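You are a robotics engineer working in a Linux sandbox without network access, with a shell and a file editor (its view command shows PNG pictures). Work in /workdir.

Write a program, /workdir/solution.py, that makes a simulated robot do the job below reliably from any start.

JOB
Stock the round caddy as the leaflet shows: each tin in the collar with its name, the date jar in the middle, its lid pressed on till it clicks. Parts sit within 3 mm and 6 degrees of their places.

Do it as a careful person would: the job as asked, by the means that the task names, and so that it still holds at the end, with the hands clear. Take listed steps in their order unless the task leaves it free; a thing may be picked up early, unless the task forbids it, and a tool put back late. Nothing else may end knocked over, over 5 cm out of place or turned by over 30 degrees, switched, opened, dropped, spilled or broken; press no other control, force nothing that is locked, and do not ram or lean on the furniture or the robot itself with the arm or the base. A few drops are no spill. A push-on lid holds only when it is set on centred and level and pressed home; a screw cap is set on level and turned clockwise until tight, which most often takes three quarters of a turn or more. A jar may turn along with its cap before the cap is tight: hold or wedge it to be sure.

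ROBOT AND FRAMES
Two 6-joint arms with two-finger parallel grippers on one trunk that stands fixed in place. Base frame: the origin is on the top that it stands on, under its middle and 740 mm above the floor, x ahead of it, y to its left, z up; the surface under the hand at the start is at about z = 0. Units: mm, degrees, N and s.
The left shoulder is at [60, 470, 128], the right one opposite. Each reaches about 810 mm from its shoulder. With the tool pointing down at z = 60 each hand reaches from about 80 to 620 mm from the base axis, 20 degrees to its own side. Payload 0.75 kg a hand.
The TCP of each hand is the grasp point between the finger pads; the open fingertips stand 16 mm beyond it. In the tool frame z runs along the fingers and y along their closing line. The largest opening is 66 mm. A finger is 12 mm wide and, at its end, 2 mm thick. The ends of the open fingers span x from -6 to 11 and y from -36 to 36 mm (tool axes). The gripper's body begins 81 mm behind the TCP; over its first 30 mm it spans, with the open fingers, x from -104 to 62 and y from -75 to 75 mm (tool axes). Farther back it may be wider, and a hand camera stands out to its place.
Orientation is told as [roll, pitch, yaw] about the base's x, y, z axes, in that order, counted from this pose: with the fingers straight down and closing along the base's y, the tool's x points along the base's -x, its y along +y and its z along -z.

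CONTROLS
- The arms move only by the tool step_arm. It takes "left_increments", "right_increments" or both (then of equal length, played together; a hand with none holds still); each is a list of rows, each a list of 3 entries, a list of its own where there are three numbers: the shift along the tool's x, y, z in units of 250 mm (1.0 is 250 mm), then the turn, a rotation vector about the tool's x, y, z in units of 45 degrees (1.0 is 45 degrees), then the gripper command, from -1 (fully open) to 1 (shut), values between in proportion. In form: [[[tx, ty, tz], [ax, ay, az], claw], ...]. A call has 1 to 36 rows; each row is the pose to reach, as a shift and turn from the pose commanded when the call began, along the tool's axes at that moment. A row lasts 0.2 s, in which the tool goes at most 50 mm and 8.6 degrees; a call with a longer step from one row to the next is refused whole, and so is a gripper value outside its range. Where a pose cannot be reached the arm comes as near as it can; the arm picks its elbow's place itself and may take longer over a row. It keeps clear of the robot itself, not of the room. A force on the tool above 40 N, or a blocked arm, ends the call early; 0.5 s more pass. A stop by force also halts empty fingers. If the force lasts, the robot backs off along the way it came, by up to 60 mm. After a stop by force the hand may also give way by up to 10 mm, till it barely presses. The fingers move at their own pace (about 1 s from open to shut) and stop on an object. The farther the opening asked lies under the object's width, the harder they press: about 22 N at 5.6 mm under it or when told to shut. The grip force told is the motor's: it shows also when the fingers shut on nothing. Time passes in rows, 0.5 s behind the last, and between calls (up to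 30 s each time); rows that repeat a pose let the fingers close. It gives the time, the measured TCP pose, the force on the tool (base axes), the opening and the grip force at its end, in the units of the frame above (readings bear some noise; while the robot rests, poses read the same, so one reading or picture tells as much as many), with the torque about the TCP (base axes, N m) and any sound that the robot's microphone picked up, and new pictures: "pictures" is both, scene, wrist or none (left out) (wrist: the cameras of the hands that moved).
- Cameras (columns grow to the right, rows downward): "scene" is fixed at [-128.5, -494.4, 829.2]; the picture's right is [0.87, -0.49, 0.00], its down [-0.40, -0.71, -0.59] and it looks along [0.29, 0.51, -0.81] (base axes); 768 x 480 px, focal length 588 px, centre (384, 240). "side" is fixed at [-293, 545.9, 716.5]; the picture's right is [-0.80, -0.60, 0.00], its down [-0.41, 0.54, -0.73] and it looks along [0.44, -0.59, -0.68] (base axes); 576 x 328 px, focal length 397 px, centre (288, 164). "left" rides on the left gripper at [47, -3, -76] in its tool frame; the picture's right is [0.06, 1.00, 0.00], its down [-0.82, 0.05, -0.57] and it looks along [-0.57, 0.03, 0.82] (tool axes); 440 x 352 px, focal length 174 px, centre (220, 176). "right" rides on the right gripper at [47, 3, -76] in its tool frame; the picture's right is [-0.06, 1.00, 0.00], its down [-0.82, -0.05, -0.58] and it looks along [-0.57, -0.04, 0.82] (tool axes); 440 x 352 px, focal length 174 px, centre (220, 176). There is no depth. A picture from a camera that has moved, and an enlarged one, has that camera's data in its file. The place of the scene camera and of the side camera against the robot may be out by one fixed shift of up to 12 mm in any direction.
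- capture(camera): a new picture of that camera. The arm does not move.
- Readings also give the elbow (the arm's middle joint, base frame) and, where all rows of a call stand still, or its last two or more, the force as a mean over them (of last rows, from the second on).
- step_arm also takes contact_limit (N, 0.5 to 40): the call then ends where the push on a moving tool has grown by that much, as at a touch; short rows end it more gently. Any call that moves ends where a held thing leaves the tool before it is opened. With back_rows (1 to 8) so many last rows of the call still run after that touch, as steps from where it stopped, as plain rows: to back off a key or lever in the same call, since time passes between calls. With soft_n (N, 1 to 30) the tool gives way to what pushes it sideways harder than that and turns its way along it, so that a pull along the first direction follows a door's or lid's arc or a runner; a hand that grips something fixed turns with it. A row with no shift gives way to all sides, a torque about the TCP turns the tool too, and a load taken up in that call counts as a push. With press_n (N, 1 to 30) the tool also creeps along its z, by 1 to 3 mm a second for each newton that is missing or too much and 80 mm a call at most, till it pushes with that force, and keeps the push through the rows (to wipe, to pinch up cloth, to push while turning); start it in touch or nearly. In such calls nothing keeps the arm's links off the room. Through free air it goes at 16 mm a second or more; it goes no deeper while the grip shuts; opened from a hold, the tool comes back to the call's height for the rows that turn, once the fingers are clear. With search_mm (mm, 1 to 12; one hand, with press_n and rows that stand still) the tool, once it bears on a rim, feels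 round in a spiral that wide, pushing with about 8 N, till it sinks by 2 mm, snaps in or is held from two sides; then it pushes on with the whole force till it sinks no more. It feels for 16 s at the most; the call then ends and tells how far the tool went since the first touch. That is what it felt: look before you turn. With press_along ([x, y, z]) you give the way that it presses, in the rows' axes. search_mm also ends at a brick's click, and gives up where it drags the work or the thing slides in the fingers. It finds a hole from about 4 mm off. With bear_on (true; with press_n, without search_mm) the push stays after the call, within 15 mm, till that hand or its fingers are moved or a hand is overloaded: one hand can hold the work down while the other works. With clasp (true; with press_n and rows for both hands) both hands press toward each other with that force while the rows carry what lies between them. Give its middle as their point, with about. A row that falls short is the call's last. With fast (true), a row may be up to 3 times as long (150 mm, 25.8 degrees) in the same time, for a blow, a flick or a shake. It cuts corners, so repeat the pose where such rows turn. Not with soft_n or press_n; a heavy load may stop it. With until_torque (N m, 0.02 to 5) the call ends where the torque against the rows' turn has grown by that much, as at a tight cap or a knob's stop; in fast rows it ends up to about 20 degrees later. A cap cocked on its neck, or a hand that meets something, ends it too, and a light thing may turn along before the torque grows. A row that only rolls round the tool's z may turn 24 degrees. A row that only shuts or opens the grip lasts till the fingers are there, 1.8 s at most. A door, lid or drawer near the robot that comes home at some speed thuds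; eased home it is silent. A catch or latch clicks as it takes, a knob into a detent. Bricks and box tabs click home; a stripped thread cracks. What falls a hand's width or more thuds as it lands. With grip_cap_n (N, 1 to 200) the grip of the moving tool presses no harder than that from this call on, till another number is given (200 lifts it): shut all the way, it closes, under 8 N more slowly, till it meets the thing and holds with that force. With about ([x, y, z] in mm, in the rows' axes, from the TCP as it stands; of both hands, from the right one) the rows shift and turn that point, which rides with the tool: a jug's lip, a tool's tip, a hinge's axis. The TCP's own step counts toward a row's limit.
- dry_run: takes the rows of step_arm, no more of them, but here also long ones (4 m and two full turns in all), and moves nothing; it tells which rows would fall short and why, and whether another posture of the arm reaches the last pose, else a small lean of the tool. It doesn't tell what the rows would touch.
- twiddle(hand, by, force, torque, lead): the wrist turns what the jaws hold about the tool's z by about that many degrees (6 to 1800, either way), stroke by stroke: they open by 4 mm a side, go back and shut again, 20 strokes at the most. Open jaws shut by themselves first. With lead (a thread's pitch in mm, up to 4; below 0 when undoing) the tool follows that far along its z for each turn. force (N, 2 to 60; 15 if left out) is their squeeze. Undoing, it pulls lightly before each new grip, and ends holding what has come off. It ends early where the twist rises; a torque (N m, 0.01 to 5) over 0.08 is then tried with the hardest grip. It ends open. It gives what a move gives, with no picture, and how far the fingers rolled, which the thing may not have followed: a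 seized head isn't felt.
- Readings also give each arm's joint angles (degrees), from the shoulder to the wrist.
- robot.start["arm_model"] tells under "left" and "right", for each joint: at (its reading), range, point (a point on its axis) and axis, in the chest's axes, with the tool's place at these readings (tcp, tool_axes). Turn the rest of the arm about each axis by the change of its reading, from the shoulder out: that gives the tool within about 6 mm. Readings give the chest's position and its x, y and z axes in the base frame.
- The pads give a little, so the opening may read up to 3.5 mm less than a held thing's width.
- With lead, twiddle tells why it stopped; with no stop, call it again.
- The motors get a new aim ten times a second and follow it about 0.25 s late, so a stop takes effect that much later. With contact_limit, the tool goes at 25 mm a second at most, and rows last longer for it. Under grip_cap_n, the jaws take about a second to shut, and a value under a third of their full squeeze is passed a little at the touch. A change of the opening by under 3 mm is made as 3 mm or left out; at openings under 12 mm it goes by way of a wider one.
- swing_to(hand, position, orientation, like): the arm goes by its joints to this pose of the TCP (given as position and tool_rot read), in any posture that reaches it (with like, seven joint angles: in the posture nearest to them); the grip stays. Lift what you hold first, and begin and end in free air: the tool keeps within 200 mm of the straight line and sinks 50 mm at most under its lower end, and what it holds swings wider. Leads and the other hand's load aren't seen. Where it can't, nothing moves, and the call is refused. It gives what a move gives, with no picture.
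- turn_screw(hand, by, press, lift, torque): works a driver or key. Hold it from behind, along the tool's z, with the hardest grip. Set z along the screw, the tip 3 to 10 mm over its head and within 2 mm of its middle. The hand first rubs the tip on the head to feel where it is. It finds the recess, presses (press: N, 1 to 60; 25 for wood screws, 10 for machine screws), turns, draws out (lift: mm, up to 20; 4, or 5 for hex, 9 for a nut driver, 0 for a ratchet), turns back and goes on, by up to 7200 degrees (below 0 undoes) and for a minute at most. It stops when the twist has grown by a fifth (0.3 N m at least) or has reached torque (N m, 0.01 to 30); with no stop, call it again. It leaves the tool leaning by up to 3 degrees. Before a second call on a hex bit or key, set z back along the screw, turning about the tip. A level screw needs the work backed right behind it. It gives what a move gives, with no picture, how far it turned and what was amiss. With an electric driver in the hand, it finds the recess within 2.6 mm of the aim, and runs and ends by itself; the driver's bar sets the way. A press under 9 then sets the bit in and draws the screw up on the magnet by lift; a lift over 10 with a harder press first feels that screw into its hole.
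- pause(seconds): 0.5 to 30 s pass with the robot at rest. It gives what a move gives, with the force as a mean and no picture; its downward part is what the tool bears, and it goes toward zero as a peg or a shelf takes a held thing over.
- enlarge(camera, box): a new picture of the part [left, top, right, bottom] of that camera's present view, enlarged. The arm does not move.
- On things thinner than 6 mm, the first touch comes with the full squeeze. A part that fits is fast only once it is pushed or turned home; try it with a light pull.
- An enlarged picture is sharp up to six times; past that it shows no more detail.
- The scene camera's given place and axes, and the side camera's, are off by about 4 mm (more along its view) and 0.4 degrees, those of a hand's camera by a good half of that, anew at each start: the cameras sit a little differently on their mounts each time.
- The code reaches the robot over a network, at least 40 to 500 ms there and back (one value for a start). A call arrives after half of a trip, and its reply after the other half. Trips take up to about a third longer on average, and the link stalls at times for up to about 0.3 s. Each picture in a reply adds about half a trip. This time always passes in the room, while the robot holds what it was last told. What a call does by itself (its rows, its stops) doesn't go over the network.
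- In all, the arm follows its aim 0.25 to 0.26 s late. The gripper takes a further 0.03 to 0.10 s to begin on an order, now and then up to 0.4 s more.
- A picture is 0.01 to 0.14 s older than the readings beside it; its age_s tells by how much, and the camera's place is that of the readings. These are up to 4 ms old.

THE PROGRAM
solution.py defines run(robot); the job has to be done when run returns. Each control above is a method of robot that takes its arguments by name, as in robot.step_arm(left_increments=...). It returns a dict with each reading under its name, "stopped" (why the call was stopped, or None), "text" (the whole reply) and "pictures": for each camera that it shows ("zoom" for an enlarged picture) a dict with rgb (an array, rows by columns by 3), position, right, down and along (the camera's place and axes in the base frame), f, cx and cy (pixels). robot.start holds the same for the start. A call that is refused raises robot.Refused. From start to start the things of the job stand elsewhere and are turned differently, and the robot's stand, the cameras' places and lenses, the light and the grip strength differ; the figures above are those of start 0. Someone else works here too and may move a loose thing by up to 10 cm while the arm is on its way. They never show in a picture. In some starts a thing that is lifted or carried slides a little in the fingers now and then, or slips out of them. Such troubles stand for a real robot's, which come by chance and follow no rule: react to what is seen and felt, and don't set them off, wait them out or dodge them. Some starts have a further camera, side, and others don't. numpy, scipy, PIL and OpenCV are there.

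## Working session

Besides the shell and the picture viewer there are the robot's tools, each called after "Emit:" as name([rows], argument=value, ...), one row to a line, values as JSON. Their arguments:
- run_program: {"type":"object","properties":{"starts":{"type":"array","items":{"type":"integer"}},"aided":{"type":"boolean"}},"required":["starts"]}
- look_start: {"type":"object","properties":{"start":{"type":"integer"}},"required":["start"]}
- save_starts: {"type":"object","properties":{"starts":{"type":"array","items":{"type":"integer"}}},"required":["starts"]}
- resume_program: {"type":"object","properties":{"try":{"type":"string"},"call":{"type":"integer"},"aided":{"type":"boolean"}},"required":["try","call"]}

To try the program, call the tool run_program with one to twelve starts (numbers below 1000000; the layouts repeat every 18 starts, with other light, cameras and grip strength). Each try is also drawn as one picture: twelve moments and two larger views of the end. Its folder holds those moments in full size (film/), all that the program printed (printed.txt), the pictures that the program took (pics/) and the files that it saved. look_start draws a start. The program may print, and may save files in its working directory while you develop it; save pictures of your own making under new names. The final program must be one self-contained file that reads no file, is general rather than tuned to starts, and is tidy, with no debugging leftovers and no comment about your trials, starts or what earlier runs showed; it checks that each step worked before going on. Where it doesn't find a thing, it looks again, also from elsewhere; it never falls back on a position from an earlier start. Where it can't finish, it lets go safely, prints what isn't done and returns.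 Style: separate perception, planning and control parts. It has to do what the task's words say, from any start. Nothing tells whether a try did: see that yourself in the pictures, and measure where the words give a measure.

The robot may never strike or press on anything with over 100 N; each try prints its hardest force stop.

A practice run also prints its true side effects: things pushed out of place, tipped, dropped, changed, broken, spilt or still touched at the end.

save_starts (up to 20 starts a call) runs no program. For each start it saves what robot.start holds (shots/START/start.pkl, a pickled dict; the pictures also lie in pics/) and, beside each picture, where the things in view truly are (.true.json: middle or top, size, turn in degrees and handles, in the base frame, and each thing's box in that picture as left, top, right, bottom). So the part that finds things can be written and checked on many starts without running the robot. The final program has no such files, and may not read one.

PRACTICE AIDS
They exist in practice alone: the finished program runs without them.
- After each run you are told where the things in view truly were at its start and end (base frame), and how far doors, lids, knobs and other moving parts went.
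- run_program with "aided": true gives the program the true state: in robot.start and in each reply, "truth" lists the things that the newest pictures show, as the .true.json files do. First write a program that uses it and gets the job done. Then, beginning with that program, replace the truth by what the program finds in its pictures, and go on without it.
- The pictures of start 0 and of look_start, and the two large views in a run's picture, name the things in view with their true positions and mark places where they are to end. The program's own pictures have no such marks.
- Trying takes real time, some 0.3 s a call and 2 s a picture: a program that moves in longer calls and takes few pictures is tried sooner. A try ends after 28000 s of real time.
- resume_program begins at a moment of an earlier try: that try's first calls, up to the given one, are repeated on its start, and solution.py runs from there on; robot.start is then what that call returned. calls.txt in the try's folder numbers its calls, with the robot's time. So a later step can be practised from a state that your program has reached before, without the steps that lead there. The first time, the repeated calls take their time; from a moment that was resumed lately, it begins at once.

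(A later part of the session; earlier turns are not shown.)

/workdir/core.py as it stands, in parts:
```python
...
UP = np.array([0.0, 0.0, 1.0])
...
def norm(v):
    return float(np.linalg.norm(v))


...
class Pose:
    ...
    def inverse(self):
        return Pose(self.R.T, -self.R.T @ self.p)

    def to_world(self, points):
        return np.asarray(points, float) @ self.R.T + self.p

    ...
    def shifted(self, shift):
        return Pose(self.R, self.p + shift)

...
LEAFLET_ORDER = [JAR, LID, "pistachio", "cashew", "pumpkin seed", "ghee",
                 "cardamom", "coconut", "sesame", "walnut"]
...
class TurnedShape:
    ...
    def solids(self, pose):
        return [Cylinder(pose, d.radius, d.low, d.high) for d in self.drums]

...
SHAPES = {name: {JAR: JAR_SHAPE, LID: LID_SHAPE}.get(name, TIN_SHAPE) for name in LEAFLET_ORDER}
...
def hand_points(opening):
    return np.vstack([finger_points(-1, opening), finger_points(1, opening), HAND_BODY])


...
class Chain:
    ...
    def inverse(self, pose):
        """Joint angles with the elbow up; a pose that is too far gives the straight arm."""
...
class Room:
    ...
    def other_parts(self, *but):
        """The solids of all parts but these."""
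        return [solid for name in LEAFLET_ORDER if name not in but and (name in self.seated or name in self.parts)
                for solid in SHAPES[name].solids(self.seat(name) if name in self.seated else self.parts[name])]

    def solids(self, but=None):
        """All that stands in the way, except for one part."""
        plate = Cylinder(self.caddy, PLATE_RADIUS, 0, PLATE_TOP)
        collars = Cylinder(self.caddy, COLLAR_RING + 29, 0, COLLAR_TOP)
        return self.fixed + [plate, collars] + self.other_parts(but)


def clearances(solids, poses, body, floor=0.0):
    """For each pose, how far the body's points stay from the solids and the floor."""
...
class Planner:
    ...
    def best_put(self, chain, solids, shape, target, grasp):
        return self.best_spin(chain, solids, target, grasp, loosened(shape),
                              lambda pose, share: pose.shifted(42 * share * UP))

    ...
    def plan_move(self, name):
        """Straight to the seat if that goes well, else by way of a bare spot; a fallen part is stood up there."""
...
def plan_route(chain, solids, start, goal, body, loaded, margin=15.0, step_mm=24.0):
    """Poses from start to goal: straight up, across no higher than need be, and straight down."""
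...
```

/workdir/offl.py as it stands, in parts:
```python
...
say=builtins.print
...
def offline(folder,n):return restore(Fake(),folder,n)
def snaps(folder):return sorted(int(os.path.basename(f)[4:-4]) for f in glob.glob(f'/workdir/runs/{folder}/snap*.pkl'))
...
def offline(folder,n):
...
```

Emit:
run_program(starts=[83,84,85,86,87,88,89,90,91,92,93,94], aided=true)

```text
start 83: the program ran to its end; ended at 807 s after 344 calls; force stops 0; side effects: none; picture: runs/031_start83/film.png
truly, at the start (base frame, mm): round caddy middle [305.0, 0.0, 16.0], turned -90.0 degrees; walnut tin middle [209.0, -181.0, 33.0], turned 6.0 degrees; sesame tin middle [383.0, 226.0, 33.0], turned 79.0 degrees; coconut tin middle [213.0, 381.0, 23.0], turned -151.0 degrees; cardamom tin middle [141.0, -327.0, 23.0], turned -122.0 degrees; ghee tin middle [219.0, 221.0, 33.0], turned -94.0 degrees; pumpkin seed tin middle [305.0, -223.0, 33.0], turned -90.0 degrees; cashew tin middle [337.0, 332.0, 33.0], turned -144.0 degrees; pistachio tin middle [296.0, 239.0, 33.0], turned 81.0 degrees; date jar middle [423.0, -189.0, 43.0], turned -179.0 degrees; date jar lid middle [404.0, -291.0, 28.0], turned -126.0 degrees; leaflet middle [583.0, -21.0, 133.0], turned -88.0 degrees; jar board middle [305.0, -265.0, 5.0], turned -90.0 degrees; tin board middle [305.0, 257.0, 5.0], turned -94.0 degrees
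truly, at the end (base frame, mm): round caddy middle [305.0, 0.0, 16.0], turned -90.0 degrees; walnut tin middle [229.0, 31.0, 43.0], turned 6.0 degrees; sesame tin middle [229.0, -31.0, 43.0], turned 94.0 degrees; coconut tin middle [273.0, -76.0, 43.0], turned 127.0 degrees; cardamom tin middle [336.0, -76.0, 43.0], turned -152.0 degrees; ghee tin middle [380.0, -31.0, 43.0], turned -148.0 degrees; pumpkin seed tin middle [380.0, 31.0, 43.0], turned -30.0 degrees; cashew tin middle [337.0, 75.0, 43.0], turned -98.0 degrees; pistachio tin middle [274.0, 75.0, 43.0], turned 66.0 degrees; date jar middle [305.0, 0.0, 53.0], turned -157.0 degrees; date jar lid middle [305.0, 0.0, 97.0], turned -96.0 degrees; jar board middle [305.0, -265.0, 5.0], turned -90.0 degrees; tin board middle [305.0, 257.0, 5.0], turned -94.0 degrees

start 84: the program ran to its end; ended at 1048 s after 415 calls; force stops 0; side effects: none; picture: runs/031_start84/film.png
truly, at the start (base frame, mm): round caddy middle [352.0, 160.0, 16.0], turned -92.0 degrees; walnut tin middle [272.0, -61.0, 33.0], turned 105.0 degrees; sesame tin middle [495.0, 381.0, 29.0], turned 150.0 degrees; coconut tin middle [230.0, 538.0, 23.0], turned -144.0 degrees; cardamom tin middle [264.0, -246.0, 23.0], turned 5.0 degrees; ghee tin middle [252.0, 386.0, 33.0], turned -67.0 degrees; pumpkin seed tin middle [359.0, -54.0, 33.0], turned 138.0 degrees; cashew tin middle [369.0, 476.0, 33.0], turned -37.0 degrees; pistachio tin middle [377.0, 386.0, 33.0], turned 5.0 degrees; date jar middle [477.0, -115.0, 43.0], turned 133.0 degrees; date jar lid middle [362.0, -174.0, 28.0], turned -95.0 degrees; jar board middle [355.0, -115.0, 5.0], turned -90.0 degrees; tin board middle [355.0, 415.0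, 5.0], turned -90.0 degrees; leaflet middle [640.0, 166.0, 133.0], turned -91.0 degrees
truly, at the end (base frame, mm): round caddy middle [351.0, 159.0, 16.0], turned -92.0 degrees; walnut tin middle [277.0, 194.0, 43.0], turned 60.0 degrees; sesame tin middle [275.0, 131.0, 43.0], turned 98.0 degrees; coconut tin middle [317.0, 85.0, 43.0], turned -144.0 degrees; cardamom tin middle [381.0, 82.0, 43.0], turned 42.0 degrees; ghee tin middle [426.0, 125.0, 43.0], turned -25.0 degrees; pumpkin seed tin middle [428.0, 188.0, 43.0], turned 140.0 degrees; cashew tin middle [386.0, 233.0, 43.0], turned -14.0 degrees; pistachio tin middle [323.0, 236.0, 43.0], turned -21.0 degrees; date jar middle [352.0, 159.0, 53.0], turned -153.0 degrees; date jar lid middle [352.0, 159.0, 97.0], turned -31.0 degrees; tin board middle [355.0, 415.0, 5.0], turned -90.0 degrees

start 85: the program ran to its end; ended at 978 s after 418 calls; force stops 0; side effects: none; picture: runs/031_start85/film.png
truly, at the start (base frame, mm): round caddy middle [300.0, 115.0, 16.0], turned -85.0 degrees; walnut tin middle [392.0, -85.0, 33.0], turned 176.0 degrees; sesame tin middle [388.0, 323.0, 33.0], turned -90.0 degrees; coconut tin middle [189.0, 406.0, 33.0], turned -175.0 degrees; cardamom tin middle [171.0, -281.0, 23.0], turned 145.0 degrees; ghee tin middle [314.0, 423.0, 33.0], turned -142.0 degrees; pumpkin seed tin middle [314.0, -88.0, 33.0], turned -125.0 degrees; cashew tin middle [428.0, 398.0, 33.0], turned -124.0 degrees; pistachio tin middle [198.0, 322.0, 33.0], turned -9.0 degrees; date jar middle [433.0, -173.0, 43.0], turned 164.0 degrees; date jar lid middle [334.0, -235.0, 28.0], turned 122.0 degrees; tin board middle [305.0, 365.0, 5.0], turned -90.0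 degrees; leaflet middle [583.0, 61.0, 133.0], turned -90.0 degrees; jar board middle [317.0, -165.0, 5.0], turned -86.0 degrees
truly, at the end (base frame, mm): round caddy middle [300.0, 115.0, 16.0], turned -85.0 degrees; walnut tin middle [222.0, 139.0, 43.0], turned -161.0 degrees; sesame tin middle [228.0, 78.0, 43.0], turned -88.0 degrees; coconut tin middle [275.0, 37.0, 43.0], turned 88.0 degrees; cardamom tin middle [337.0, 42.0, 43.0], turned 145.0 degrees; ghee tin middle [379.0, 90.0, 43.0], turned -179.0 degrees; pumpkin seed tin middle [374.0, 152.0, 43.0], turned -99.0 degrees; cashew tin middle [325.0, 193.0, 43.0], turned -69.0 degrees; pistachio tin middle [264.0, 188.0, 43.0], turned -17.0 degrees; date jar middle [301.0, 115.0, 53.0], turned 169.0 degrees; date jar lid middle [301.0, 115.0, 97.0], turned 175.0 degrees; tin board middle [305.0, 365.0, 5.0], turned -90.0 degrees; jar board middle [317.0, -165.0, 5.0], turned -86.0 degrees

start 86: the program ran to its end; ended at 872 s after 359 calls; force stops 0; side effects: none; picture: runs/031_start86/film.png
truly, at the start (base frame, mm): round caddy middle [343.0, 160.0, 16.0], turned -84.0 degrees; walnut tin middle [285.0, -60.0, 33.0], turned -91.0 degrees; sesame tin middle [466.0, 374.0, 33.0], turned -108.0 degrees; coconut tin middle [209.0, 407.0, 28.0], turned 122.0 degrees; cardamom tin middle [265.0, -252.0, 23.0], turned -53.0 degrees; ghee tin middle [462.0, 456.0, 33.0], turned -60.0 degrees; pumpkin seed tin middle [479.0, -171.0, 33.0], turned -163.0 degrees; cashew tin middle [343.0, 475.0, 33.0], turned 127.0 degrees; pistachio tin middle [393.0, 378.0, 33.0], turned -8.0 degrees; date jar middle [451.0, -65.0, 43.0], turned -91.0 degrees; date jar lid middle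 [369.0, -169.0, 28.0], turned -66.0 degrees; jar board middle [368.0, -104.0, 5.0], turned -91.0 degrees; tin board middle [355.0, 415.0, 5.0], turned -90.0 degrees; leaflet middle [633.0, 165.0, 133.0], turned -91.0 degrees
truly, at the end (base frame, mm): round caddy middle [343.0, 160.0, 16.0], turned -84.0 degrees; walnut tin middle [264.0, 185.0, 43.0], turned -129.0 degrees; sesame tin middle [270.0, 122.0, 43.0], turned -108.0 degrees; coconut tin middle [318.0, 81.0, 43.0], turned 131.0 degrees; cardamom tin middle [381.0, 87.0, 43.0], turned -15.0 degrees; ghee tin middle [421.0, 137.0, 43.0], turned -106.0 degrees; pumpkin seed tin middle [416.0, 198.0, 43.0], turned -65.0 degrees; cashew tin middle [366.0, 239.0, 43.0], turned 157.0 degrees; pistachio tin middle [304.0, 232.0, 43.0], turned -38.0 degrees; date jar middle [343.0, 160.0, 53.0], turned -86.0 degrees; date jar lid middle [343.0, 160.0, 97.0], turned -6.0 degrees; tin board middle [355.0, 415.0, 5.0], turned -90.0 degrees

start 87: the program ran to its end; ended at 865 s after 344 calls; force stops 0; side effects: none; picture: runs/031_start87/film.png
truly, at the start (base frame, mm): round caddy middle [309.0, -69.0, 16.0], turned -89.0 degrees; walnut tin middle [226.0, -290.0, 33.0], turned -93.0 degrees; sesame tin middle [185.0, 135.0, 33.0], turned -69.0 degrees; coconut tin middle [183.0, 345.0, 23.0], turned 87.0 degrees; cardamom tin middle [151.0, -329.0, 23.0], turned 154.0 degrees; ghee tin middle [390.0, 317.0, 29.0], turned -149.0 degrees; pumpkin seed tin middle [317.0, -303.0, 33.0], turned 102.0 degrees; cashew tin middle [393.0, 211.0, 33.0], turned 139.0 degrees; pistachio tin middle [226.0, 255.0, 33.0], turned -118.0 degrees; date jar middle [409.0, -303.0, 43.0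], turned -137.0 degrees; date jar lid middle [295.0, -382.0, 28.0], turned 70.0 degrees; tin board middle [305.0, 215.0, 5.0], turned -90.0 degrees; leaflet middle [580.0, -43.0, 133.0], turned -88.0 degrees; jar board middle [307.0, -336.0, 5.0], turned -93.0 degrees
truly, at the end (base frame, mm): round caddy middle [309.0, -69.0, 16.0], turned -89.0 degrees; walnut tin middle [234.0, -39.0, 43.0], turned -70.0 degrees; sesame tin middle [234.0, -102.0, 43.0], turned -69.0 degrees; coconut tin middle [280.0, -146.0, 43.0], turned -10.0 degrees; cardamom tin middle [343.0, -145.0, 43.0], turned 176.0 degrees; ghee tin middle [386.0, -99.0, 43.0], turned 100.0 degrees; pumpkin seed tin middle [384.0, -36.0, 43.0], turned 72.0 degrees; cashew tin middle [339.0, 7.0, 43.0], turned 42.0 degrees; pistachio tin middle [276.0, 6.0, 43.0], turned -134.0 degrees; date jar middle [309.0, -68.0, 53.0], turned -100.0 degrees; date jar lid middle [309.0, -68.0, 97.0], turned 108.0 degrees; jar board middle [307.0, -336.0, 5.0], turned -93.0 degrees; tin board middle [305.0, 215.0, 5.0], turned -90.0 degrees

start 88: the program ran to its end; ended at 996 s after 374 calls; force stops 0; side effects: none; picture: runs/031_start88/film.png
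truly, at the start (base frame, mm): round caddy middle [255.0, 50.0, 16.0], turned -90.0 degrees; walnut tin middle [138.0, -192.0, 33.0], turned -180.0 degrees; sesame tin middle [310.0, 256.0, 33.0], turned -83.0 degrees; coconut tin middle [86.0, 301.0, 23.0], turned -13.0 degrees; cardamom tin middle [147.0, -282.0, 33.0], turned 144.0 degrees; ghee tin middle [217.0, 243.0, 33.0], turned 149.0 degrees; pumpkin seed tin middle [253.0, -172.0, 33.0], turned -86.0 degrees; cashew tin middle [233.0, 351.0, 33.0], turned -30.0 degrees; pistachio tin middle [357.0, 419.0, 30.0], turned -157.0 degrees; date jar middle [321.0, -152.0, 43.0], turned -174.0 degrees; date jar lid middle [292.0, -263.0, 28.0], turned 22.0 degrees; leaflet middle [533.0, 80.0, 133.0], turned -89.0 degrees; jar board middle [256.0, -214.0, 5.0], turned -86.0 degrees; tin board middle [266.0, 321.0, 5.0], turned -90.0 degrees
truly, at the end (base frame, mm): round caddy middle [255.0, 50.0, 16.0], turned -90.0 degrees; walnut tin middle [179.0, 80.0, 43.0], turned 173.0 degrees; sesame tin middle [179.0, 18.0, 43.0], turned -67.0 degrees; coconut tin middle [224.0, -25.0, 43.0], turned -43.0 degrees; cardamom tin middle [286.0, -25.0, 43.0], turned 144.0 degrees; ghee tin middle [330.0, 19.0, 43.0], turned 141.0 degrees; pumpkin seed tin middle [331.0, 82.0, 43.0], turned -11.0 degrees; cashew tin middle [287.0, 126.0, 43.0], turned -128.0 degrees; pistachio tin middle [224.0, 126.0, 43.0], turned 115.0 degrees; date jar middle [255.0, 51.0, 53.0], turned -154.0 degrees; date jar lid middle [255.0, 51.0, 97.0], turned 45.0 degrees; tin board middle [266.0, 321.0, 5.0], turned -90.0 degrees; jar board middle [256.0, -214.0, 5.0], turned -86.0 degrees

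start 89: the program ran to its end; ended at 1014 s after 396 calls; force stops 0; side effects: none; picture: runs/031_start89/film.png
truly, at the start (base frame, mm): round caddy middle [316.0, -3.0, 16.0], turned -91.0 degrees; walnut tin middle [159.0, -227.0, 30.0], turned 68.0 degrees; sesame tin middle [188.0, 233.0, 33.0], turned -162.0 degrees; coconut tin middle [220.0, 346.0, 33.0], turned 79.0 degrees; cardamom tin middle [166.0, -322.0, 30.0], turned -110.0 degrees; ghee tin middle [292.0, 234.0, 33.0], turned -70.0 degrees; pumpkin seed tin middle [282.0, -189.0, 33.0], turned -167.0 degrees; cashew tin middle [305.0, 307.0, 33.0], turned -90.0 degrees; pistachio tin middle [395.0, 306.0, 33.0], turned -39.0 degrees; date jar middle [380.0, -220.0, 43.0], turned -86.0 degrees; date jar lid middle [347.0, -306.0, 28.0], turned 94.0 degrees; jar board middle [299.0, -265.0, 5.0], turned -86.0 degrees; tin board middle [305.0, 265.0, 5.0], turned -90.0 degrees; leaflet middle [593.0, 37.0, 133.0], turned -91.0 degrees
truly, at the end (base frame, mm): round caddy middle [316.0, -3.0, 16.0], turned -91.0 degrees; walnut tin middle [241.0, 28.0, 43.0], turned 33.0 degrees; sesame tin middle [240.0, -33.0, 43.0], turned -125.0 degrees; coconut tin middle [284.0, -79.0, 43.0], turned 49.0 degrees; cardamom tin middle [346.0, -80.0, 43.0], turned -96.0 degrees; ghee tin middle [391.0, -35.0, 43.0], turned 12.0 degrees; pumpkin seed tin middle [392.0, 27.0, 43.0], turned -107.0 degrees; cashew tin middle [349.0, 73.0, 43.0], turned -22.0 degrees; pistachio tin middle [286.0, 73.0, 43.0], turned -63.0 degrees; date jar middle [315.0, -3.0, 53.0], turned -64.0 degrees; date jar lid middle [315.0, -3.0, 97.0], turned 123.0 degrees; jar board middle [299.0,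 -265.0, 5.0], turned -86.0 degrees; tin board middle [305.0, 265.0, 5.0], turned -90.0 degrees

start 90: the program ran to its end; ended at 2159 s after 717 calls; force stops 0; side effects: none; picture: runs/031_start90/film.png
truly, at the start (base frame, mm): round caddy middle [209.0, -1.0, 16.0], turned -89.0 degrees; walnut tin middle [59.0, -209.0, 28.0], turned -58.0 degrees; sesame tin middle [317.0, 193.0, 33.0], turned -33.0 degrees; coconut tin middle [94.0, 336.0, 33.0], turned -124.0 degrees; cardamom tin middle [57.0, -288.0, 28.0], turned 98.0 degrees; ghee tin middle [70.0, 217.0, 31.0], turned -13.0 degrees; pumpkin seed tin middle [151.0, -208.0, 33.0], turned -156.0 degrees; cashew tin middle [261.0, 294.0, 33.0], turned 72.0 degrees; pistachio tin middle [183.0, 362.0, 30.0], turned -23.0 degrees; date jar middle [301.0, -224.0, 43.0], turned -113.0 degrees; date jar lid middle [226.0, -324.0, 28.0], turned 32.0 degrees; leaflet middle [480.0, -75.0, 133.0], turned -92.0 degrees; jar board middle [205.0, -265.0, 5.0], turned -90.0 degrees; tin board middle [205.0, 265.0, 5.0], turned -90.0 degrees
truly, at the end (base frame, mm): round caddy middle [209.0, -1.0, 16.0], turned -89.0 degrees; walnut tin middle [133.0, 30.0, 43.0], turned -96.0 degrees; sesame tin middle [134.0, -33.0, 43.0], turned -11.0 degrees; coconut tin middle [179.0, -77.0, 43.0], turned 132.0 degrees; cardamom tin middle [241.0, -77.0, 43.0], turned 43.0 degrees; ghee tin middle [285.0, -32.0, 43.0], turned 40.0 degrees; pumpkin seed tin middle [285.0, 31.0, 43.0], turned 136.0 degrees; cashew tin middle [240.0, 75.0, 43.0], turned -26.0 degrees; pistachio tin middle [181.0, 66.0, 51.0], turned -44.0 degrees; date jar middle [210.0, -1.0, 53.0], turned -57.0 degrees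; date jar lid middle [210.0, -1.0, 97.0], turned 89.0 degrees; tin board middle [205.0, 265.0, 5.0], turned -90.0 degrees; jar board middle [205.0, -265.0, 5.0], turned -90.0 degrees

start 91: the program ran to its end; ended at 839 s after 340 calls; force stops 0; side effects: none; picture: runs/031_start91/film.png
truly, at the start (base frame, mm): round caddy middle [352.0, 48.0, 16.0], turned -90.0 degrees; walnut tin middle [213.0, -177.0, 29.0], turned -118.0 degrees; sesame tin middle [372.0, 230.0, 33.0], turned 92.0 degrees; coconut tin middle [222.0, 442.0, 23.0], turned 179.0 degrees; cardamom tin middle [256.0, -313.0, 31.0], turned -50.0 degrees; ghee tin middle [287.0, 257.0, 33.0], turned -8.0 degrees; pumpkin seed tin middle [384.0, -139.0, 33.0], turned 76.0 degrees; cashew tin middle [356.0, 370.0, 33.0], turned -97.0 degrees; pistachio tin middle [445.0, 363.0, 33.0], turned 47.0 degrees; date jar middle [477.0, -227.0, 43.0], turned -83.0 degrees; date jar lid middle [366.0, -253.0, 28.0], turned 15.0 degrees; tin board middle [344.0, 305.0, 5.0], turned -87.0 degrees; jar board middle [354.0, -216.0, 5.0], turned -89.0 degrees; leaflet middle [642.0, 37.0, 133.0], turned -91.0 degrees
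truly, at the end (base frame, mm): round caddy middle [352.0, 48.0, 16.0], turned -90.0 degrees; walnut tin middle [276.0, 80.0, 43.0], turned -158.0 degrees; sesame tin middle [276.0, 17.0, 43.0], turned 108.0 degrees; coconut tin middle [319.0, -28.0, 43.0], turned 29.0 degrees; cardamom tin middle [382.0, -28.0, 43.0], turned 10.0 degrees; ghee tin middle [427.0, 17.0, 43.0], turned -15.0 degrees; pumpkin seed tin middle [427.0, 79.0, 43.0], turned 147.0 degrees; cashew tin middle [383.0, 123.0, 43.0], turned -53.0 degrees; pistachio tin middle [321.0, 123.0, 43.0], turned 9.0 degrees; date jar middle [352.0, 48.0, 53.0], turned -52.0 degrees; date jar lid middle [352.0, 48.0, 97.0], turned 38.0 degrees; tin board middle [344.0, 305.0, 5.0], turned -87.0 degrees; jar board middle [354.0, -216.0, 5.0], turned -89.0 degrees

start 92: the program ran to its end; ended at 710 s after 294 calls; force stops 0; side effects: none; picture: runs/031_start92/film.png
truly, at the start (base frame, mm): round caddy middle [305.0, 100.0, 16.0], turned -90.0 degrees; walnut tin middle [191.0, -68.0, 30.0], turned 86.0 degrees; sesame tin middle [359.0, 319.0, 33.0], turned 11.0 degrees; coconut tin middle [211.0, 433.0, 33.0], turned 26.0 degrees; cardamom tin middle [258.0, -306.0, 23.0], turned -151.0 degrees; ghee tin middle [250.0, 331.0, 33.0], turned 85.0 degrees; pumpkin seed tin middle [262.0, -85.0, 33.0], turned 170.0 degrees; cashew tin middle [410.0, 432.0, 33.0], turned -109.0 degrees; pistachio tin middle [319.0, 405.0, 33.0], turned -84.0 degrees; date jar middle [429.0, -100.0, 43.0], turned 100.0 degrees; date jar lid middle [376.0, -204.0, 28.0], turned 162.0 degrees; jar board middle [305.0, -165.0, 5.0], turned -90.0 degrees; leaflet middle [586.0, 52.0,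 133.0], turned -90.0 degrees; tin board middle [315.0, 380.0, 5.0], turned -78.0 degrees
truly, at the end (base frame, mm): round caddy middle [305.0, 100.0, 16.0], turned -90.0 degrees; walnut tin middle [229.0, 132.0, 43.0], turned 37.0 degrees; sesame tin middle [229.0, 70.0, 43.0], turned -30.0 degrees; coconut tin middle [273.0, 25.0, 43.0], turned -93.0 degrees; cardamom tin middle [336.0, 24.0, 43.0], turned -129.0 degrees; ghee tin middle [380.0, 68.0, 43.0], turned 67.0 degrees; pumpkin seed tin middle [380.0, 131.0, 43.0], turned 178.0 degrees; cashew tin middle [336.0, 176.0, 43.0], turned -79.0 degrees; pistachio tin middle [274.0, 175.0, 43.0], turned -121.0 degrees; date jar middle [305.0, 100.0, 53.0], turned 123.0 degrees; date jar lid middle [305.0, 100.0, 97.0], turned -153.0 degrees; tin board middle [315.0, 380.0, 5.0], turned -78.0 degrees; jar board middle [305.0, -165.0, 5.0], turned -90.0 degrees

start 93: the program ran to its end; ended at 978 s after 362 calls; force stops 0; side effects: none; picture: runs/031_start93/film.png
truly, at the start (base frame, mm): round caddy middle [319.0, 11.0, 16.0], turned 174.0 degrees; walnut tin middle [152.0, -194.0, 27.0], turned -131.0 degrees; sesame tin middle [441.0, 286.0, 30.0], turned 50.0 degrees; coconut tin middle [144.0, 331.0, 23.0], turned 57.0 degrees; cardamom tin middle [263.0, -371.0, 28.0], turned 44.0 degrees; ghee tin middle [229.0, 251.0, 33.0], turned -6.0 degrees; pumpkin seed tin middle [260.0, -209.0, 33.0], turned -144.0 degrees; cashew tin middle [281.0, 327.0, 33.0], turned 2.0 degrees; pistachio tin middle [296.0, 232.0, 33.0], turned -90.0 degrees; date jar middle [378.0, -223.0, 43.0], turned 149.0 degrees; date jar lid middle [360.0, -310.0, 28.0], turned 90.0 degrees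; jar board middle [305.0, -265.0, 5.0], turned -90.0 degrees; tin board middle [305.0, 265.0, 5.0], turned -90.0 degrees; leaflet middle [589.0, 83.0, 133.0], turned -90.0 degrees
truly, at the end (base frame, mm): round caddy middle [319.0, 11.0, 16.0], turned 174.0 degrees; walnut tin middle [359.0, 83.0, 43.0], turned -77.0 degrees; sesame tin middle [296.0, 90.0, 43.0], turned 179.0 degrees; coconut tin middle [247.0, 51.0, 43.0], turned 80.0 degrees; cardamom tin middle [240.0, -12.0, 43.0], turned 37.0 degrees; ghee tin middle [279.0, -61.0, 43.0], turned 22.0 degrees; pumpkin seed tin middle [342.0, -68.0, 43.0], turned -135.0 degrees; cashew tin middle [391.0, -28.0, 43.0], turned 2.0 degrees; pistachio tin middle [398.0, 33.0, 43.0], turned -120.0 degrees; date jar middle [319.0, 11.0, 53.0], turned 173.0 degrees; date jar lid middle [319.0, 11.0, 97.0], turned 122.0 degrees; tin board middle [305.0, 265.0, 5.0], turned -90.0 degrees; jar board middle [305.0, -265.0, 5.0], turned -90.0 degrees

start 94: the program ran to its end; ended at 1321 s after 519 calls; force stops 0; side effects: none; picture: runs/031_start94/film.png
truly, at the start (base frame, mm): round caddy middle [355.0, 50.0, 16.0], turned -90.0 degrees; walnut tin middle [208.0, -131.0, 28.0], turned -8.0 degrees; sesame tin middle [496.0, 338.0, 29.0], turned -44.0 degrees; coconut tin middle [211.0, 347.0, 29.0], turned -76.0 degrees; cardamom tin middle [231.0, -341.0, 23.0], turned -113.0 degrees; ghee tin middle [350.0, 260.0, 33.0], turned 129.0 degrees; pumpkin seed tin middle [297.0, -193.0, 33.0], turned 55.0 degrees; cashew tin middle [388.0, 361.0, 33.0], turned 134.0 degrees; pistachio tin middle [306.0, 384.0, 33.0], turned -103.0 degrees; date jar middle [400.0, -153.0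, 43.0], turned 47.0 degrees; date jar lid middle [386.0, -284.0, 28.0], turned 157.0 degrees; tin board middle [355.0, 315.0, 5.0], turned -90.0 degrees; jar board middle [355.0, -215.0, 5.0], turned -90.0 degrees; leaflet middle [618.0, 75.0, 133.0], turned -90.0 degrees
truly, at the end (base frame, mm): round caddy middle [355.0, 50.0, 16.0], turned -90.0 degrees; walnut tin middle [279.0, 82.0, 43.0], turned -38.0 degrees; sesame tin middle [280.0, 18.0, 43.0], turned -56.0 degrees; coconut tin middle [323.0, -25.0, 43.0], turned -51.0 degrees; cardamom tin middle [386.0, -25.0, 43.0], turned -83.0 degrees; ghee tin middle [432.0, 19.0, 43.0], turned 115.0 degrees; pumpkin seed tin middle [431.0, 81.0, 43.0], turned 148.0 degrees; cashew tin middle [387.0, 125.0, 43.0], turned 172.0 degrees; pistachio tin middle [323.0, 126.0, 43.0], turned -133.0 degrees; date jar middle [355.0, 51.0, 53.0], turned 67.0 degrees; date jar lid middle [355.0, 51.0, 97.0], turned -172.0 degrees; tin board middle [355.0, 315.0, 5.0], turned -90.0 degrees; jar board middle [355.0, -215.0, 5.0], turned -90.0 degrees
```

```bash
cd /workdir; for d in runs/031*; do echo "## $d $(grep -E 'stocked|Not done' $d/log.txt)"; grep -E "Looking again|Giving" $d/log.txt | cut -c1-150 | uniq -c | head -8; done
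```

```text
## runs/031_start83 The caddy is stocked.
      1 Looking again: the right arm did not finish its move (out of reach).
## runs/031_start84 The caddy is stocked.
      1 Looking again: the left arm did not finish its move (stopped in row 25 (left hand): the held thing left the tool; the commanded pose is now the measur
      1 Looking again: the cardamom is not where it was.
## runs/031_start85 The caddy is stocked.
      1 Looking again: the right arm did not finish its move (stopped in row 11 (right hand): the held thing left the tool; the commanded pose is now the meas
      1 Looking again: the left arm did not finish its move (stopped in row 10 (left hand): the held thing left the tool; the commanded pose is now the measur
## runs/031_start86 The caddy is stocked.
## runs/031_start87 The caddy is stocked.
      1 Looking again: the date jar lid is not seen in its place.
## runs/031_start88 The caddy is stocked.
      1 Looking again: the date jar is not where it was.
      1 Looking again: the coconut is not where it was.
## runs/031_start89 The caddy is stocked.
      1 Looking again: the pistachio is not where it was.
## runs/031_start90 Not done: pistachio not in place.
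      3 Looking again: there is no way to take the pistachio.
      1 Looking again: the pistachio is not where it was.
      5 Looking again: there is no way to take the pistachio.
      1 Looking again: the pistachio is not where it was.
      2 Looking again: there is no way to take the pistachio.
      1 Looking again: the pistachio is not where it was.
      1 Looking again: there is no way to take the pistachio.
      1 Giving up: trying again does not help.
## runs/031_start91 The caddy is stocked.
## runs/031_start92 The caddy is stocked.
## runs/031_start93 The caddy is stocked.
      1 Looking again: the right arm did not finish its move (stopped in row 7 (right hand): the held thing left the tool; the commanded pose is now the measu
## runs/031_start94 The caddy is stocked.
      1 Looking again: the left arm did not finish its move (stopped in row 6 (left hand): the held thing left the tool; the commanded pose is now the measure
      1 Looking again: the right arm did not finish its move (stopped in row 8 (right hand): the held thing left the tool; the commanded pose is now the measu
```

```bash
cd /workdir; awk '/^== call .* pistachio/{on=1} /^== call .* cashew/{on=0} on' runs/031_start90/log.txt | grep -v "straight" | cut -c1-190 | head -50
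```

```text
== call 125 pistachio
  plan pistachio left 3.1 tilt -20 final from [183.8 354.4  10.2] 23
      shot 43 left t=335 [210.2 389.4 112.8] open 66.0 true ([183.0, 362.0, 30.0], -23.0, 22)
        confirmed pistachio [184.1 353.8   8.5] 23 0.75 1.3
      shot 44 left t=339 [197.6 377.   73. ] open 66.0 true ([183.0, 362.0, 30.0], -23.0, 22)
        confirmed pistachio [184.  354.    8.5] 23 0.75 1.3
      shot 45 left t=348 [185.1 367.8  57.9] open 48.6 true ([183.0, 362.0, 46.0], -23.0, 22)
        in hand 0.69 [-11.1  -0.1  33.7] [19.8 -0. ]
      route 35 185,367,73 185,367,119 185,367,165 191,349,195 190,342,149 188,335,102 180,313,71 158,260,71 148,203,73 144,146,84 173,95,87 178,76,84
      shot 46 left t=359 [178.   78.1  78.6] open 48.6 true ([176.0, 76.0, 67.0], -98.0, 1)
        in hand 0.67 [-11.   -0.   33.3] [19.8 -0. ]
        caddy 0.84 n=215 [-0.1 -0.1  0.1] [ 0.1 -0.1  0. ] at [211.2   2. ] 0.6
      shot 47 left t=368 [179.   76.7  73.3] open 48.6 true ([177.0, 74.0, 61.0], -98.0, 1)
        in hand 0.66 [-10.9   0.1  33.2] [19.8 -0. ]
        caddy 0.86 n=216 [ 0.1 -0.1 -0.1] [ 0. -0.  0.] at [211.5   2. ] 0.6
   lowered [ 0.4 -1.3  0.1]
      shot 48 left t=378 [179.4  76.   94.1] open 55.6 true ([177.0, 74.0, 43.0], -98.0, 0)
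        caddy 0.84 n=273 [-0.1  0.   0.1] [0. 0. 0.] at [211.3   1.9] 0.7
   SEAT pistachio True ('0.74 1.3 0.3', array([ 0.2, -0.7, -0.8]))
== call 375 pistachio
Looking again: there is no way to take the pistachio.
== call 375 recover
      shot 126 right t=1006 [190.2 -64.8 192.8] open 65.7 true ([181.0, 66.0, 51.0], -44.0, 66)
      shot 127 left t=1026 [179.1  71.5 207.9] open 55.6 true ([181.0, 66.0, 51.0], -44.0, 66)
      MISS [-1.2  3.7  6.8]
      shot 128 left t=1030 [228.5 162.1 198.4] open 55.6 true ([181.0, 66.0, 51.0], -44.0, 66)
      shot 129 left t=1035 [136.2 212.7 205.4] open 55.6 true ([181.0, 66.0, 51.0], -44.0, 66)
      shot 130 left t=1040 [ 82.1 171.1 205.2] open 55.6 true ([181.0, 66.0, 51.0], -44.0, 66)
   SEAT pistachio False None
        parts 
        parts pistachio [173.7  88.5  45.9] 66 (0.55 2.1)
Looking again: there is no way to take the pistachio.
== call 392 recover
      shot 131 left t=1069 [189.1  68.6 190.6] open 65.7 true ([181.0, 66.0, 51.0], -44.0, 66)
      shot 132 left t=1074 [258.1  99.2 216.1] open 65.7 true ([181.0, 66.0, 51.0], -44.0, 66)
      shot 133 left t=1079 [395.4 188.  216.3] open 65.7 true ([181.0, 66.0, 51.0], -44.0, 66)
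      shot 134 left t=1084 [448.  365.1 211.7] open 65.7 true ([181.0, 66.0, 51.0], -44.0, 66)
      shot 135 left t=1089 [344.4 408.7 214.2] open 65.7 true ([181.0, 66.0, 51.0], -44.0, 66)
      shot 136 left t=1094 [271.1 259.1 217.7] open 65.7 true ([181.0, 66.0, 51.0], -44.0, 66)
      shot 137 left t=1100 [130.3 187.4 213.4] open 65.7 true ([181.0, 66.0, 51.0], -44.0, 66)
      shot 138 left t=1104 [ 96.6 298.3 216. ] open 65.7 true ([181.0, 66.0, 51.0], -44.0, 66)
      shot 139 left t=1109 [196.8 361.3 215.1] open 65.7 true ([181.0, 66.0, 51.0], -44.0, 66)
      shot 140 left t=1114 [235.2 481.9 214.7] open 65.7 true ([181.0, 66.0, 51.0], -44.0, 66)
      shot 141 right t=1127 [ 256.5 -100.8  216.7] open 65.7 true ([181.0, 66.0, 51.0], -44.0, 66)
      shot 142 right t=1132 [ 396.  -186.9  216.3] open 65.7 true ([181.0, 66.0, 51.0], -44.0, 66)
      shot 143 right t=1138 [ 447.4 -365.9  213.3] open 65.7 true ([181.0, 66.0, 51.0], -44.0, 66)
      shot 144 right t=1143 [ 344.8 -410.   214.9] open 65.7 true ([181.0, 66.0, 51.0], -44.0, 66)
      shot 145 right t=1148 [ 271.2 -261.1  215.1] open 65.7 true ([181.0, 66.0, 51.0], -44.0, 66)
      shot 146 right t=1153 [ 129.6 -187.3  215.2] open 65.7 true ([181.0, 66.0, 51.0], -44.0, 66)
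      shot 147 right t=1158 [  96.5 -297.2  215.6] open 65.7 true ([181.0, 66.0, 51.0], -44.0, 66)
```

```bash
cd /workdir; grep -n -E "MOVED|^== call|Looking" runs/031_start90/log.txt | head -24 | cut -c1-200; n=$(grep -n "MOVED pistachio" runs/031_start90/log.txt | head -1 | cut -d: -f1); sed -n "$((n-22)),$((n+8))p" runs/031_start90/log.txt | cut -c1-220
```

```text
40:== call 63 date jar
89:== call 99 date jar lid
120:== call 125 pistachio
148:== call 148 cashew
173:== call 166 pumpkin seed
201:== call 188 ghee
230:== call 211 cardamom
255:== call 231 coconut
267:      MOVED pistachio tin [177.0, 74.0, 43.0] -98.0 0 -> [181.0, 66.0, 51.0] -45.0 66
290:== call 258 sesame
317:== call 279 walnut
413:== call 375 pistachio
414:Looking again: there is no way to take the pistachio.
415:== call 375 recover
426:Looking again: there is no way to take the pistachio.
427:== call 392 recover
451:Looking again: there is no way to take the pistachio.
452:== call 435 recover
468:Looking again: the pistachio is not where it was.
469:== call 454 recover
480:Looking again: there is no way to take the pistachio.
481:== call 466 recover
505:Looking again: there is no way to take the pistachio.
506:== call 507 recover
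          straight [241.  -73.6  73.1] err [-0.2  0.3 -0.9] [-0.2 -0.1 -0.2] F [0.2, 2.2, -1.2]
      shot 71 right t=584 [240.9 -73.3  72.2] open 48.9 true ([240.0, -77.0, 61.0], 43.0, 1)
        in hand 0.60 [ 0.9 -0.9 34.8] [-0.5 -0.3]
        caddy 0.80 n=207 [-0.1 -0.1 -0.8] [-0.1 -0.1  0. ] at [209.9   1.6] 0.7
          straight [241.1 -73.5  52.2] err [0.4 0.4 2.3] [-0.1 -0.1  0.2] F [2.9, 10.3, 5.5]
   lowered [0.5 0.3 0.3]
          straight [241.7 -73.6  96.8] err [-0.1 -0.5 -1. ] [-0.3  0.   0.3] F [2.3, 5.4, 0.8]
      shot 72 right t=594 [241.6 -74.   95.9] open 55.8 true ([241.0, -77.0, 43.0], 43.0, 0)
        caddy 0.78 n=278 [ 0.  -0.  -0.2] [ 0.  -0.1  0. ] at [210.1   1.5] 0.7
   SEAT cardamom True ('0.64 1.7 2.8', array([-0.2, -0.6, -0.8]))
== call 231 coconut
  plan coconut left 6.2 tilt -30 final from [ 94.9 338.2  11.5] 0
      shot 73 left t=612 [105.3 301.5 113.6] open 65.9 true ([94.0, 336.0, 33.0], -124.0, 0)
        confirmed coconut [ 95.6 338.9  10.4] 0 0.73 1.3
          straight [100.  322.5  75.9] err [0.7 0.2 0.2] [-0.  -0.1 -0.2] F [0.1, -2.6, -0.6]
      shot 74 left t=616 [100.6 322.7  76. ] open 65.9 true ([94.0, 336.0, 33.0], -124.0, 0)
        confirmed coconut [ 96.  338.8  10.4] 0 0.69 1.2
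          straight [ 96.  338.8  46.4] err [-0.2  0.6  0.1] [-0.2  0.1  0.2] F [-0.2, 1.8, -2.6]
          straight [ 95.9 339.2  64.5] err [-0.3  0.6 -1.2] [ 0.1 -0.1  0. ] F [-0.1, 2.0, -5.9]
      shot 75 left t=625 [ 95.7 339.7  63.5] open 48.5 true ([94.0, 336.0, 50.0], -124.0, 0)
        in hand 0.57 [-18.3  -0.2  31.7] [29.7 -0. ]
      route 36 95,339,77 95,339,119 100,321,147 103,309,101 109,283,70 122,227,70 135,171,73 145,124,87 154,77,99 164,20,83 173,-36,83 179,-74,84
      MOVED pistachio tin [177.0, 74.0, 43.0] -98.0 0 -> [181.0, 66.0, 51.0] -45.0 66
      shot 76 left t=636 [178.8 -73.6  83.9] open 48.5 true ([176.0, -76.0, 71.0], 131.0, 6)
        in hand 0.59 [-17.6  -0.2  31.6] [30.1 -0. ]
        caddy 0.86 n=108 [ 0.8  0.2 -0.1] [ 0.3 -0.2 -0.1] at [210.8   1.6] 0.7
          straight [179.9 -74.   73.6] err [-0.3  0.1 -1.2] [0.1 0.  0.1] F [1.4, -8.9, 0.7]
          straight [179.9 -74.   73.6] err [-0.5 -0.1 -1.3] [ 0.   0.1 -0.1] F [-0.4, 6.5, -2.5]
          straight [179.9 -74.   73.6] err [-0.3 -0.2  1. ] [-0.  0.  0.] F [0.1, 0.9, -0.4]
          straight [179.9 -74.   73.6] err [-0.5 -1.7  0.9] [-0.4  0.1 -0.2] F [0.8, -17.9, 2.7]
      shot 77 left t=645 [179.8 -74.6  74.4] open 48.5 true ([177.0, -77.0, 62.0], 131.0, 6)
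```

```bash
cd /workdir; cat offl.py; cat t_route.py | head -40; n=$(grep -n "Looking again" runs/031_start83/log.txt | head -1 | cut -d: -f1); sed -n "$((n-8)),$((n+3))p" runs/031_start83/log.txt | cut -c1-420; echo; n=$(grep -n "Looking again" runs/031_start87/log.txt | head -1 | cut -d: -f1); sed -n "$((n-7)),$((n+22))p" runs/031_start87/log.txt | grep -v straight | cut -c1-200
```

```text
# offline job from a snapshot (logging silenced; use say())
import sys,os,pickle,time,glob,builtins,collections
exec(open('/workdir/core.py').read()+open('/workdir/dev_log.py').read())
say=builtins.print
def print(*a,**k):pass
class Fake:
    Refused=Exception;start=None;n=0
def offline(folder,n):return restore(Fake(),folder,n)
def snaps(folder):return sorted(int(os.path.basename(f)[4:-4]) for f in glob.glob(f'/workdir/runs/{folder}/snap*.pkl'))
def shots_of(folder):return pickle.load(open(f'/workdir/runs/{folder}/shots.pkl','rb'))['shots']
def as_shot(s):return Shot(s['side'],s['q'],s['opening'],s['picture'])
def truth_of(shots):
    T={}
    for s in shots:
        t=s['truth'];t=t['things'] if isinstance(t,dict) else t
        T.update({x['name'].replace(' tin',''):x for x in t or []})
    return T
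def sheet(ims,cols,out='v/a.png'):
    h=max(i.shape[0] for i in ims);w=max(i.shape[1] for i in ims)
    M=np.zeros((h*((len(ims)+cols-1)//cols),w*cols,3),np.uint8)
    for k,i in enumerate(ims):M[k//cols*h:k//cols*h+i.shape[0],k%cols*w:k%cols*w+i.shape[1]]=np.clip(i,0,255)
    cv2.imwrite(out,M[...,::-1])
def survey_case(f,n):
    job=offline(f,snaps(f)[0]);S=shots_of(f)[:n];T=truth_of(S);views=job.scout.views(map(as_shot,S))
    off=np.r_[job.room.caddy.p[:2]-T['round caddy']['centre'][:2],0]
    return job,S,views,{k:(np.array(x['centre'])+off,x['tilt'],x) for k,x in T.items()}
def survey_set():
    L=pickle.load(open('/workdir/set.pkl','rb'));seen={}
    for f,n in L:seen[f[4:]]=(f,n)
    return sorted(seen.values())
_off=offline;_CAST={}
def offline(folder,n):
    job=_off(folder,n)
    if folder not in _CAST:
        c='/workdir/runs/%s/cast.pkl'%folder
        if not os.path.exists(c):
            S=shots_of(folder)[:28];j=_off(folder,snaps(folder)[0])
            pickle.dump({s:colour_cast(j.scout.views([as_shot(x) for x in S if x['side']==s]),j.room.bare_spots) for s in SIDES},open(c,'wb'))
        _CAST[folder]=pickle.load(open(c,'rb'))
    job.rig.calibration.casts=_CAST[folder];return job
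def crop(v,sh,p,size=150,half=48,dots=True):
    m=sh.middle(p);ctr=v.project(m);s=half/v.pixel_size(m);h=size/2;M=np.array([[h/s,0,h-ctr[0]*h/s],[0,h/s,h-ctr[1]*h/s]])
    im=cv2.warpAffine(v.rgb,M,(size,size),flags=cv2.INTER_CUBIC)
    if dots:
        for q in v.edge_points(sh,p)[1]@M[:,:2].T+M[:,2]:cv2.circle(im,(int(round(q[0])),int(round(q[1]))),0,(0,255,255),-1)
    return im
def crops(views,sh,p,n=4,text='',**k):
    row=[crop(v,sh,p,**k) for v in best_views(views,sh.middle(p))[:n]];size=k.get('size',150)
    row+=[np.zeros((size,size,3),np.uint8) for _ in range(n-len(row))];cv2.putText(row[0],text,(2,12),0,.42,(255,0,0),1);return row
from offl import *
ims=[]
for folder in sys.argv[1:]:
    im=np.full((700,1200,3),255,np.uint8);P=lambda p:(int(600-p[1]),int(680-p[0]))
    for n in snaps(folder):
        job=offline(folder,n);room=job.room;todo=[k for k in LEAFLET_ORDER if k not in room.seated]
        if not todo or todo[0] not in room.parts or job.rig.load:continue
        name=todo[0];sp=SHAPES[name]
        if name==JAR:
            cv2.circle(im,P(room.caddy.p),138,(0,0,0),1)
            for k in LEAFLET_ORDER:cv2.circle(im,P(room.seat(k).p),26,(150,150,150),1);cv2.putText(im,str(LEAFLET_ORDER.index(k)),P(room.seat(k).p),0,.6,(0,0,0),1)
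        m=job.planner.plan_move(name);ch=job.rig.chains[m.side];part=room.parts.pop(name)
        cv2.circle(im,P(part.p),25,(0,0,0),1);cv2.putText(im,str(LEAFLET_ORDER.index(name)),P(part.p),0,.6,(0,0,0),1)
        start=(spun(part,m.spin)@m.grasp).shifted(18*UP);c,spin=job.planner.best_put(ch,room.solids(),sp,m.target,m.grasp)
        goal=spun(m.target.shifted((28 if m.final else 16)*UP),spin)@m.grasp;hold=m.grasp.inverse()
        t0=time.time();r=plan_route(ch,room.solids(),start,goal,np.vstack([hand_points(50),hold.to_world(sp.skin)]),True);t=time.time()-t0
        for a,b in zip([start]+r,r):
            z=(b@hold).p[2];cv2.line(im,P(a.p),P(b.p),(0,160,0) if z<40 else (0,0,255) if z<65 else (255,128,0) if z<100 else (255,0,0),2)
    ims.append(cv2.resize(im,None,fx=.6,fy=.6,interpolation=cv2.INTER_AREA))
from sv import sheet
sheet(ims,2,'v/a.png');print('time',t,file=sys.stderr)
      shot 72 right t=534 [ 146.7 -327.9  111.1] open 65.9 true ([141.0, -327.0, 23.0], -122.0, 0)
        confirmed cardamom [ 147.7 -327.6   -0.5] 0 0.69 1.0
      TEXT 232 ['head pan, tilt: [3.9, 64.2]']
          straight [ 147.7 -327.6   69.5] err [-0.3 -0.5  1. ] [ 0.3 -0.   0.1] F [-3.1, -3.2, -0.4]
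      TEXT 233 ['head pan, tilt: [3.9, 64.2]']
      shot 73 right t=537 [ 147.5 -328.1   70.6] open 65.9 true ([141.0, -327.0, 23.0], -122.0, 0)
        confirmed cardamom [ 147.6 -327.3    0.4] 0 0.69 1.1
      TEXT 234 ["right hand out of reach, approached as far as the arm can: row 5 (row 5: the arm would meet the robot's body; short by 3.0 mm and 0.0 degrees)", 'head pan, tilt: [3.9, 64.2]']
Looking again: the right arm did not finish its move (out of reach).
== call 234 recover
      TEXT 235 ['head pan, tilt: [3.9, 64.2]']
          straight [ 146.4 -327.7   95. ] err [ 0.4 -1.  -1.9] [-0.   0.  -0.3] F [0.7, -1.0, -3.5]

   lowered [0.  1.1 1.8]
      TEXT 102 ['heard: snap']
   PRESS ['snap'] [[5.0, 10.0, 10.0], [6.0, 10.0, 13.0], [5.0, 8.0, 15.0]]
      shot 39 right t=269 [307.1 -70.1 152.5] open 31.4 true ([309.0, -68.0, 97.0], 108.0, 0)
        caddy 0.84 n=464 [ 0.  -0.1 -0. ] [-0.   0.1 -0. ] at [307.9 -70.8] 1.4
   SEAT date jar lid False None
Looking again: the date jar lid is not seen in its place.
== call 106 recover
      shot 40 right t=280 [ 271.1 -129.8  187.2] open 65.5 true ([309.0, -68.0, 97.0], 108.0, 0)
      shot 41 right t=284 [ 271.1 -129.8  190.9] open 65.5 true ([309.0, -68.0, 97.0], 108.0, 0)
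      shot 42 right t=290 [ 328.7 -123.2  172.5] open 65.5 true ([309.0, -68.0, 97.0], 108.0, 0)
      shot 43 right t=296 [252.7 -74.8 169. ] open 65.5 true ([309.0, -68.0, 97.0], 108.0, 0)
      shot 44 right t=302 [ 261.  -146.6  162.4] open 65.5 true ([309.0, -68.0, 97.0], 108.0, 0)
      shot 45 right t=306 [302.7 -80.1 183.7] open 65.5 true ([309.0, -68.0, 97.0], 108.0, 0)
      shot 46 right t=310 [318.  -53.3 208.7] open 65.5 true ([309.0, -68.0, 97.0], 108.0, 0)
      shot 47 right t=315 [ 342.3 -159.4  204.4] open 65.5 true ([309.0, -68.0, 97.0], 108.0, 0)
      shot 48 right t=319 [ 236.4 -180.6  205.2] open 65.5 true ([309.0, -68.0, 97.0], 108.0, 0)
      shot 49 right t=324 [213.4 -78.9 204.2] open 65.5 true ([309.0, -68.0, 97.0], 108.0, 0)
   SEAT date jar lid True ('0.66 1.6 0.7', array([ 0.2,  0.1, -0.2]))
        parts date jar lid [308.4 -70.6  79.8] 1 (0.66 1.6)
== call 130 pistachio
  plan pistachio left 0.1 tilt 0 final from [223.9 253.3   8.8] 0
      shot 50 left t=338 [224.9 252.5 122.5] open 65.9 true ([226.0, 255.0, 33.0], -118.0, 0)
        confirmed pistachio [224.3 253.    7.6] 0 0.74 0.6
      shot 51 left t=342 [224.4 252.7  77.8] open 65.9 true ([226.0, 255.0, 33.0], -118.0, 0)
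        confirmed pistachio [224.2 253.1   8.7] 0 0.75 0.8
```

```bash
cd /workdir; cat > t_route2.py <<'EOF'
from offl import *
res=[]
for folder in sys.argv[1:]:
    for n in snaps(folder):
        try: job=offline(folder,n)
        except Exception as e: continue
        room=job.room;todo=[k for k in LEAFLET_ORDER if k not in room.seated]
        if not todo or todo[0] not in room.parts or job.rig.load:continue
        name=todo[0];sp=SHAPES[name]
        try:m=job.planner.plan_move(name)
        except Trouble:continue
        ch=job.rig.chains[m.side];part=room.parts.pop(name)
        start=m.tool.shifted(18*UP);c,tool=job.planner.best_put(ch,room.solids(),sp,m.target,m.hold.inverse())
        goal=tool.shifted((28 if m.final else 16)*UP)
        body=np.vstack([hand_points(sp.grip_width),m.hold.to_world(sp.skin)])
        r=plan_route(ch,room.solids(),start,goal,body,True)
        far=[p for p in r if min(norm((p.p-e.p)[:2]) for e in (start,goal))>12] or r[:1]
        g=clearances(room.other_parts(),far,body,-1e3).min();f=clearances(room.fixed,far,body,-1e3).min()
        lf=clearances(room.fixed[-1:],far,body,-1e3).min()
        say(folder,name.replace(' ','_'),'%.1f %.1f %.1f'%(g,f,lf),'%.0f'%max(p.p[2] for p in far),len(r))
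EOF
cat par.sh; nproc; ls -d runs/021_* runs/031_* | xargs -n1 basename > /tmp/folders; (time xargs -a /tmp/folders -P $(nproc) -n 1 python3 t_route2.py > /tmp/route_old.txt) 2>&1 | grep real; sort -k3 -n /tmp/route_old.txt | head -14; wc -l /tmp/route_old.txt
```

```text
export OMP_NUM_THREADS=1 OPENBLAS_NUM_THREADS=1; s=$1; shift; (python3 $s 0 $@ > /tmp/a0 2>&1 & python3 $s 1 $@ > /tmp/a1 2>&1; wait); sort -n /tmp/a0 /tmp/a1
2
real	2m45.221s
021_start36 coconut -6.1 -9.0 1034.0 186 39
031_start90 coconut -5.2 -10.9 1032.6 149 39
021_start37 ghee 15.9 40.0 40.0 119 28
021_start41 pumpkin_seed 15.9 1034.6 1034.6 114 18
021_start37 coconut 16.1 29.0 1030.4 182 52
031_start90 date_jar_lid 16.1 86.0 86.4 140 20
031_start85 coconut 16.2 30.6 1035.3 180 44
031_start91 coconut 16.2 29.2 1030.6 186 53
021_start38 coconut 16.5 25.4 1035.3 193 48
021_start37 walnut 16.6 32.2 1030.3 114 21
021_start46 date_jar_lid 16.6 81.8 81.8 140 19
021_start47 date_jar_lid 16.6 89.7 89.7 140 19
031_start83 date_jar_lid 16.6 89.4 89.4 140 19
031_start92 coconut 16.6 25.3 1035.5 193 48
250 /tmp/route_old.txt
```

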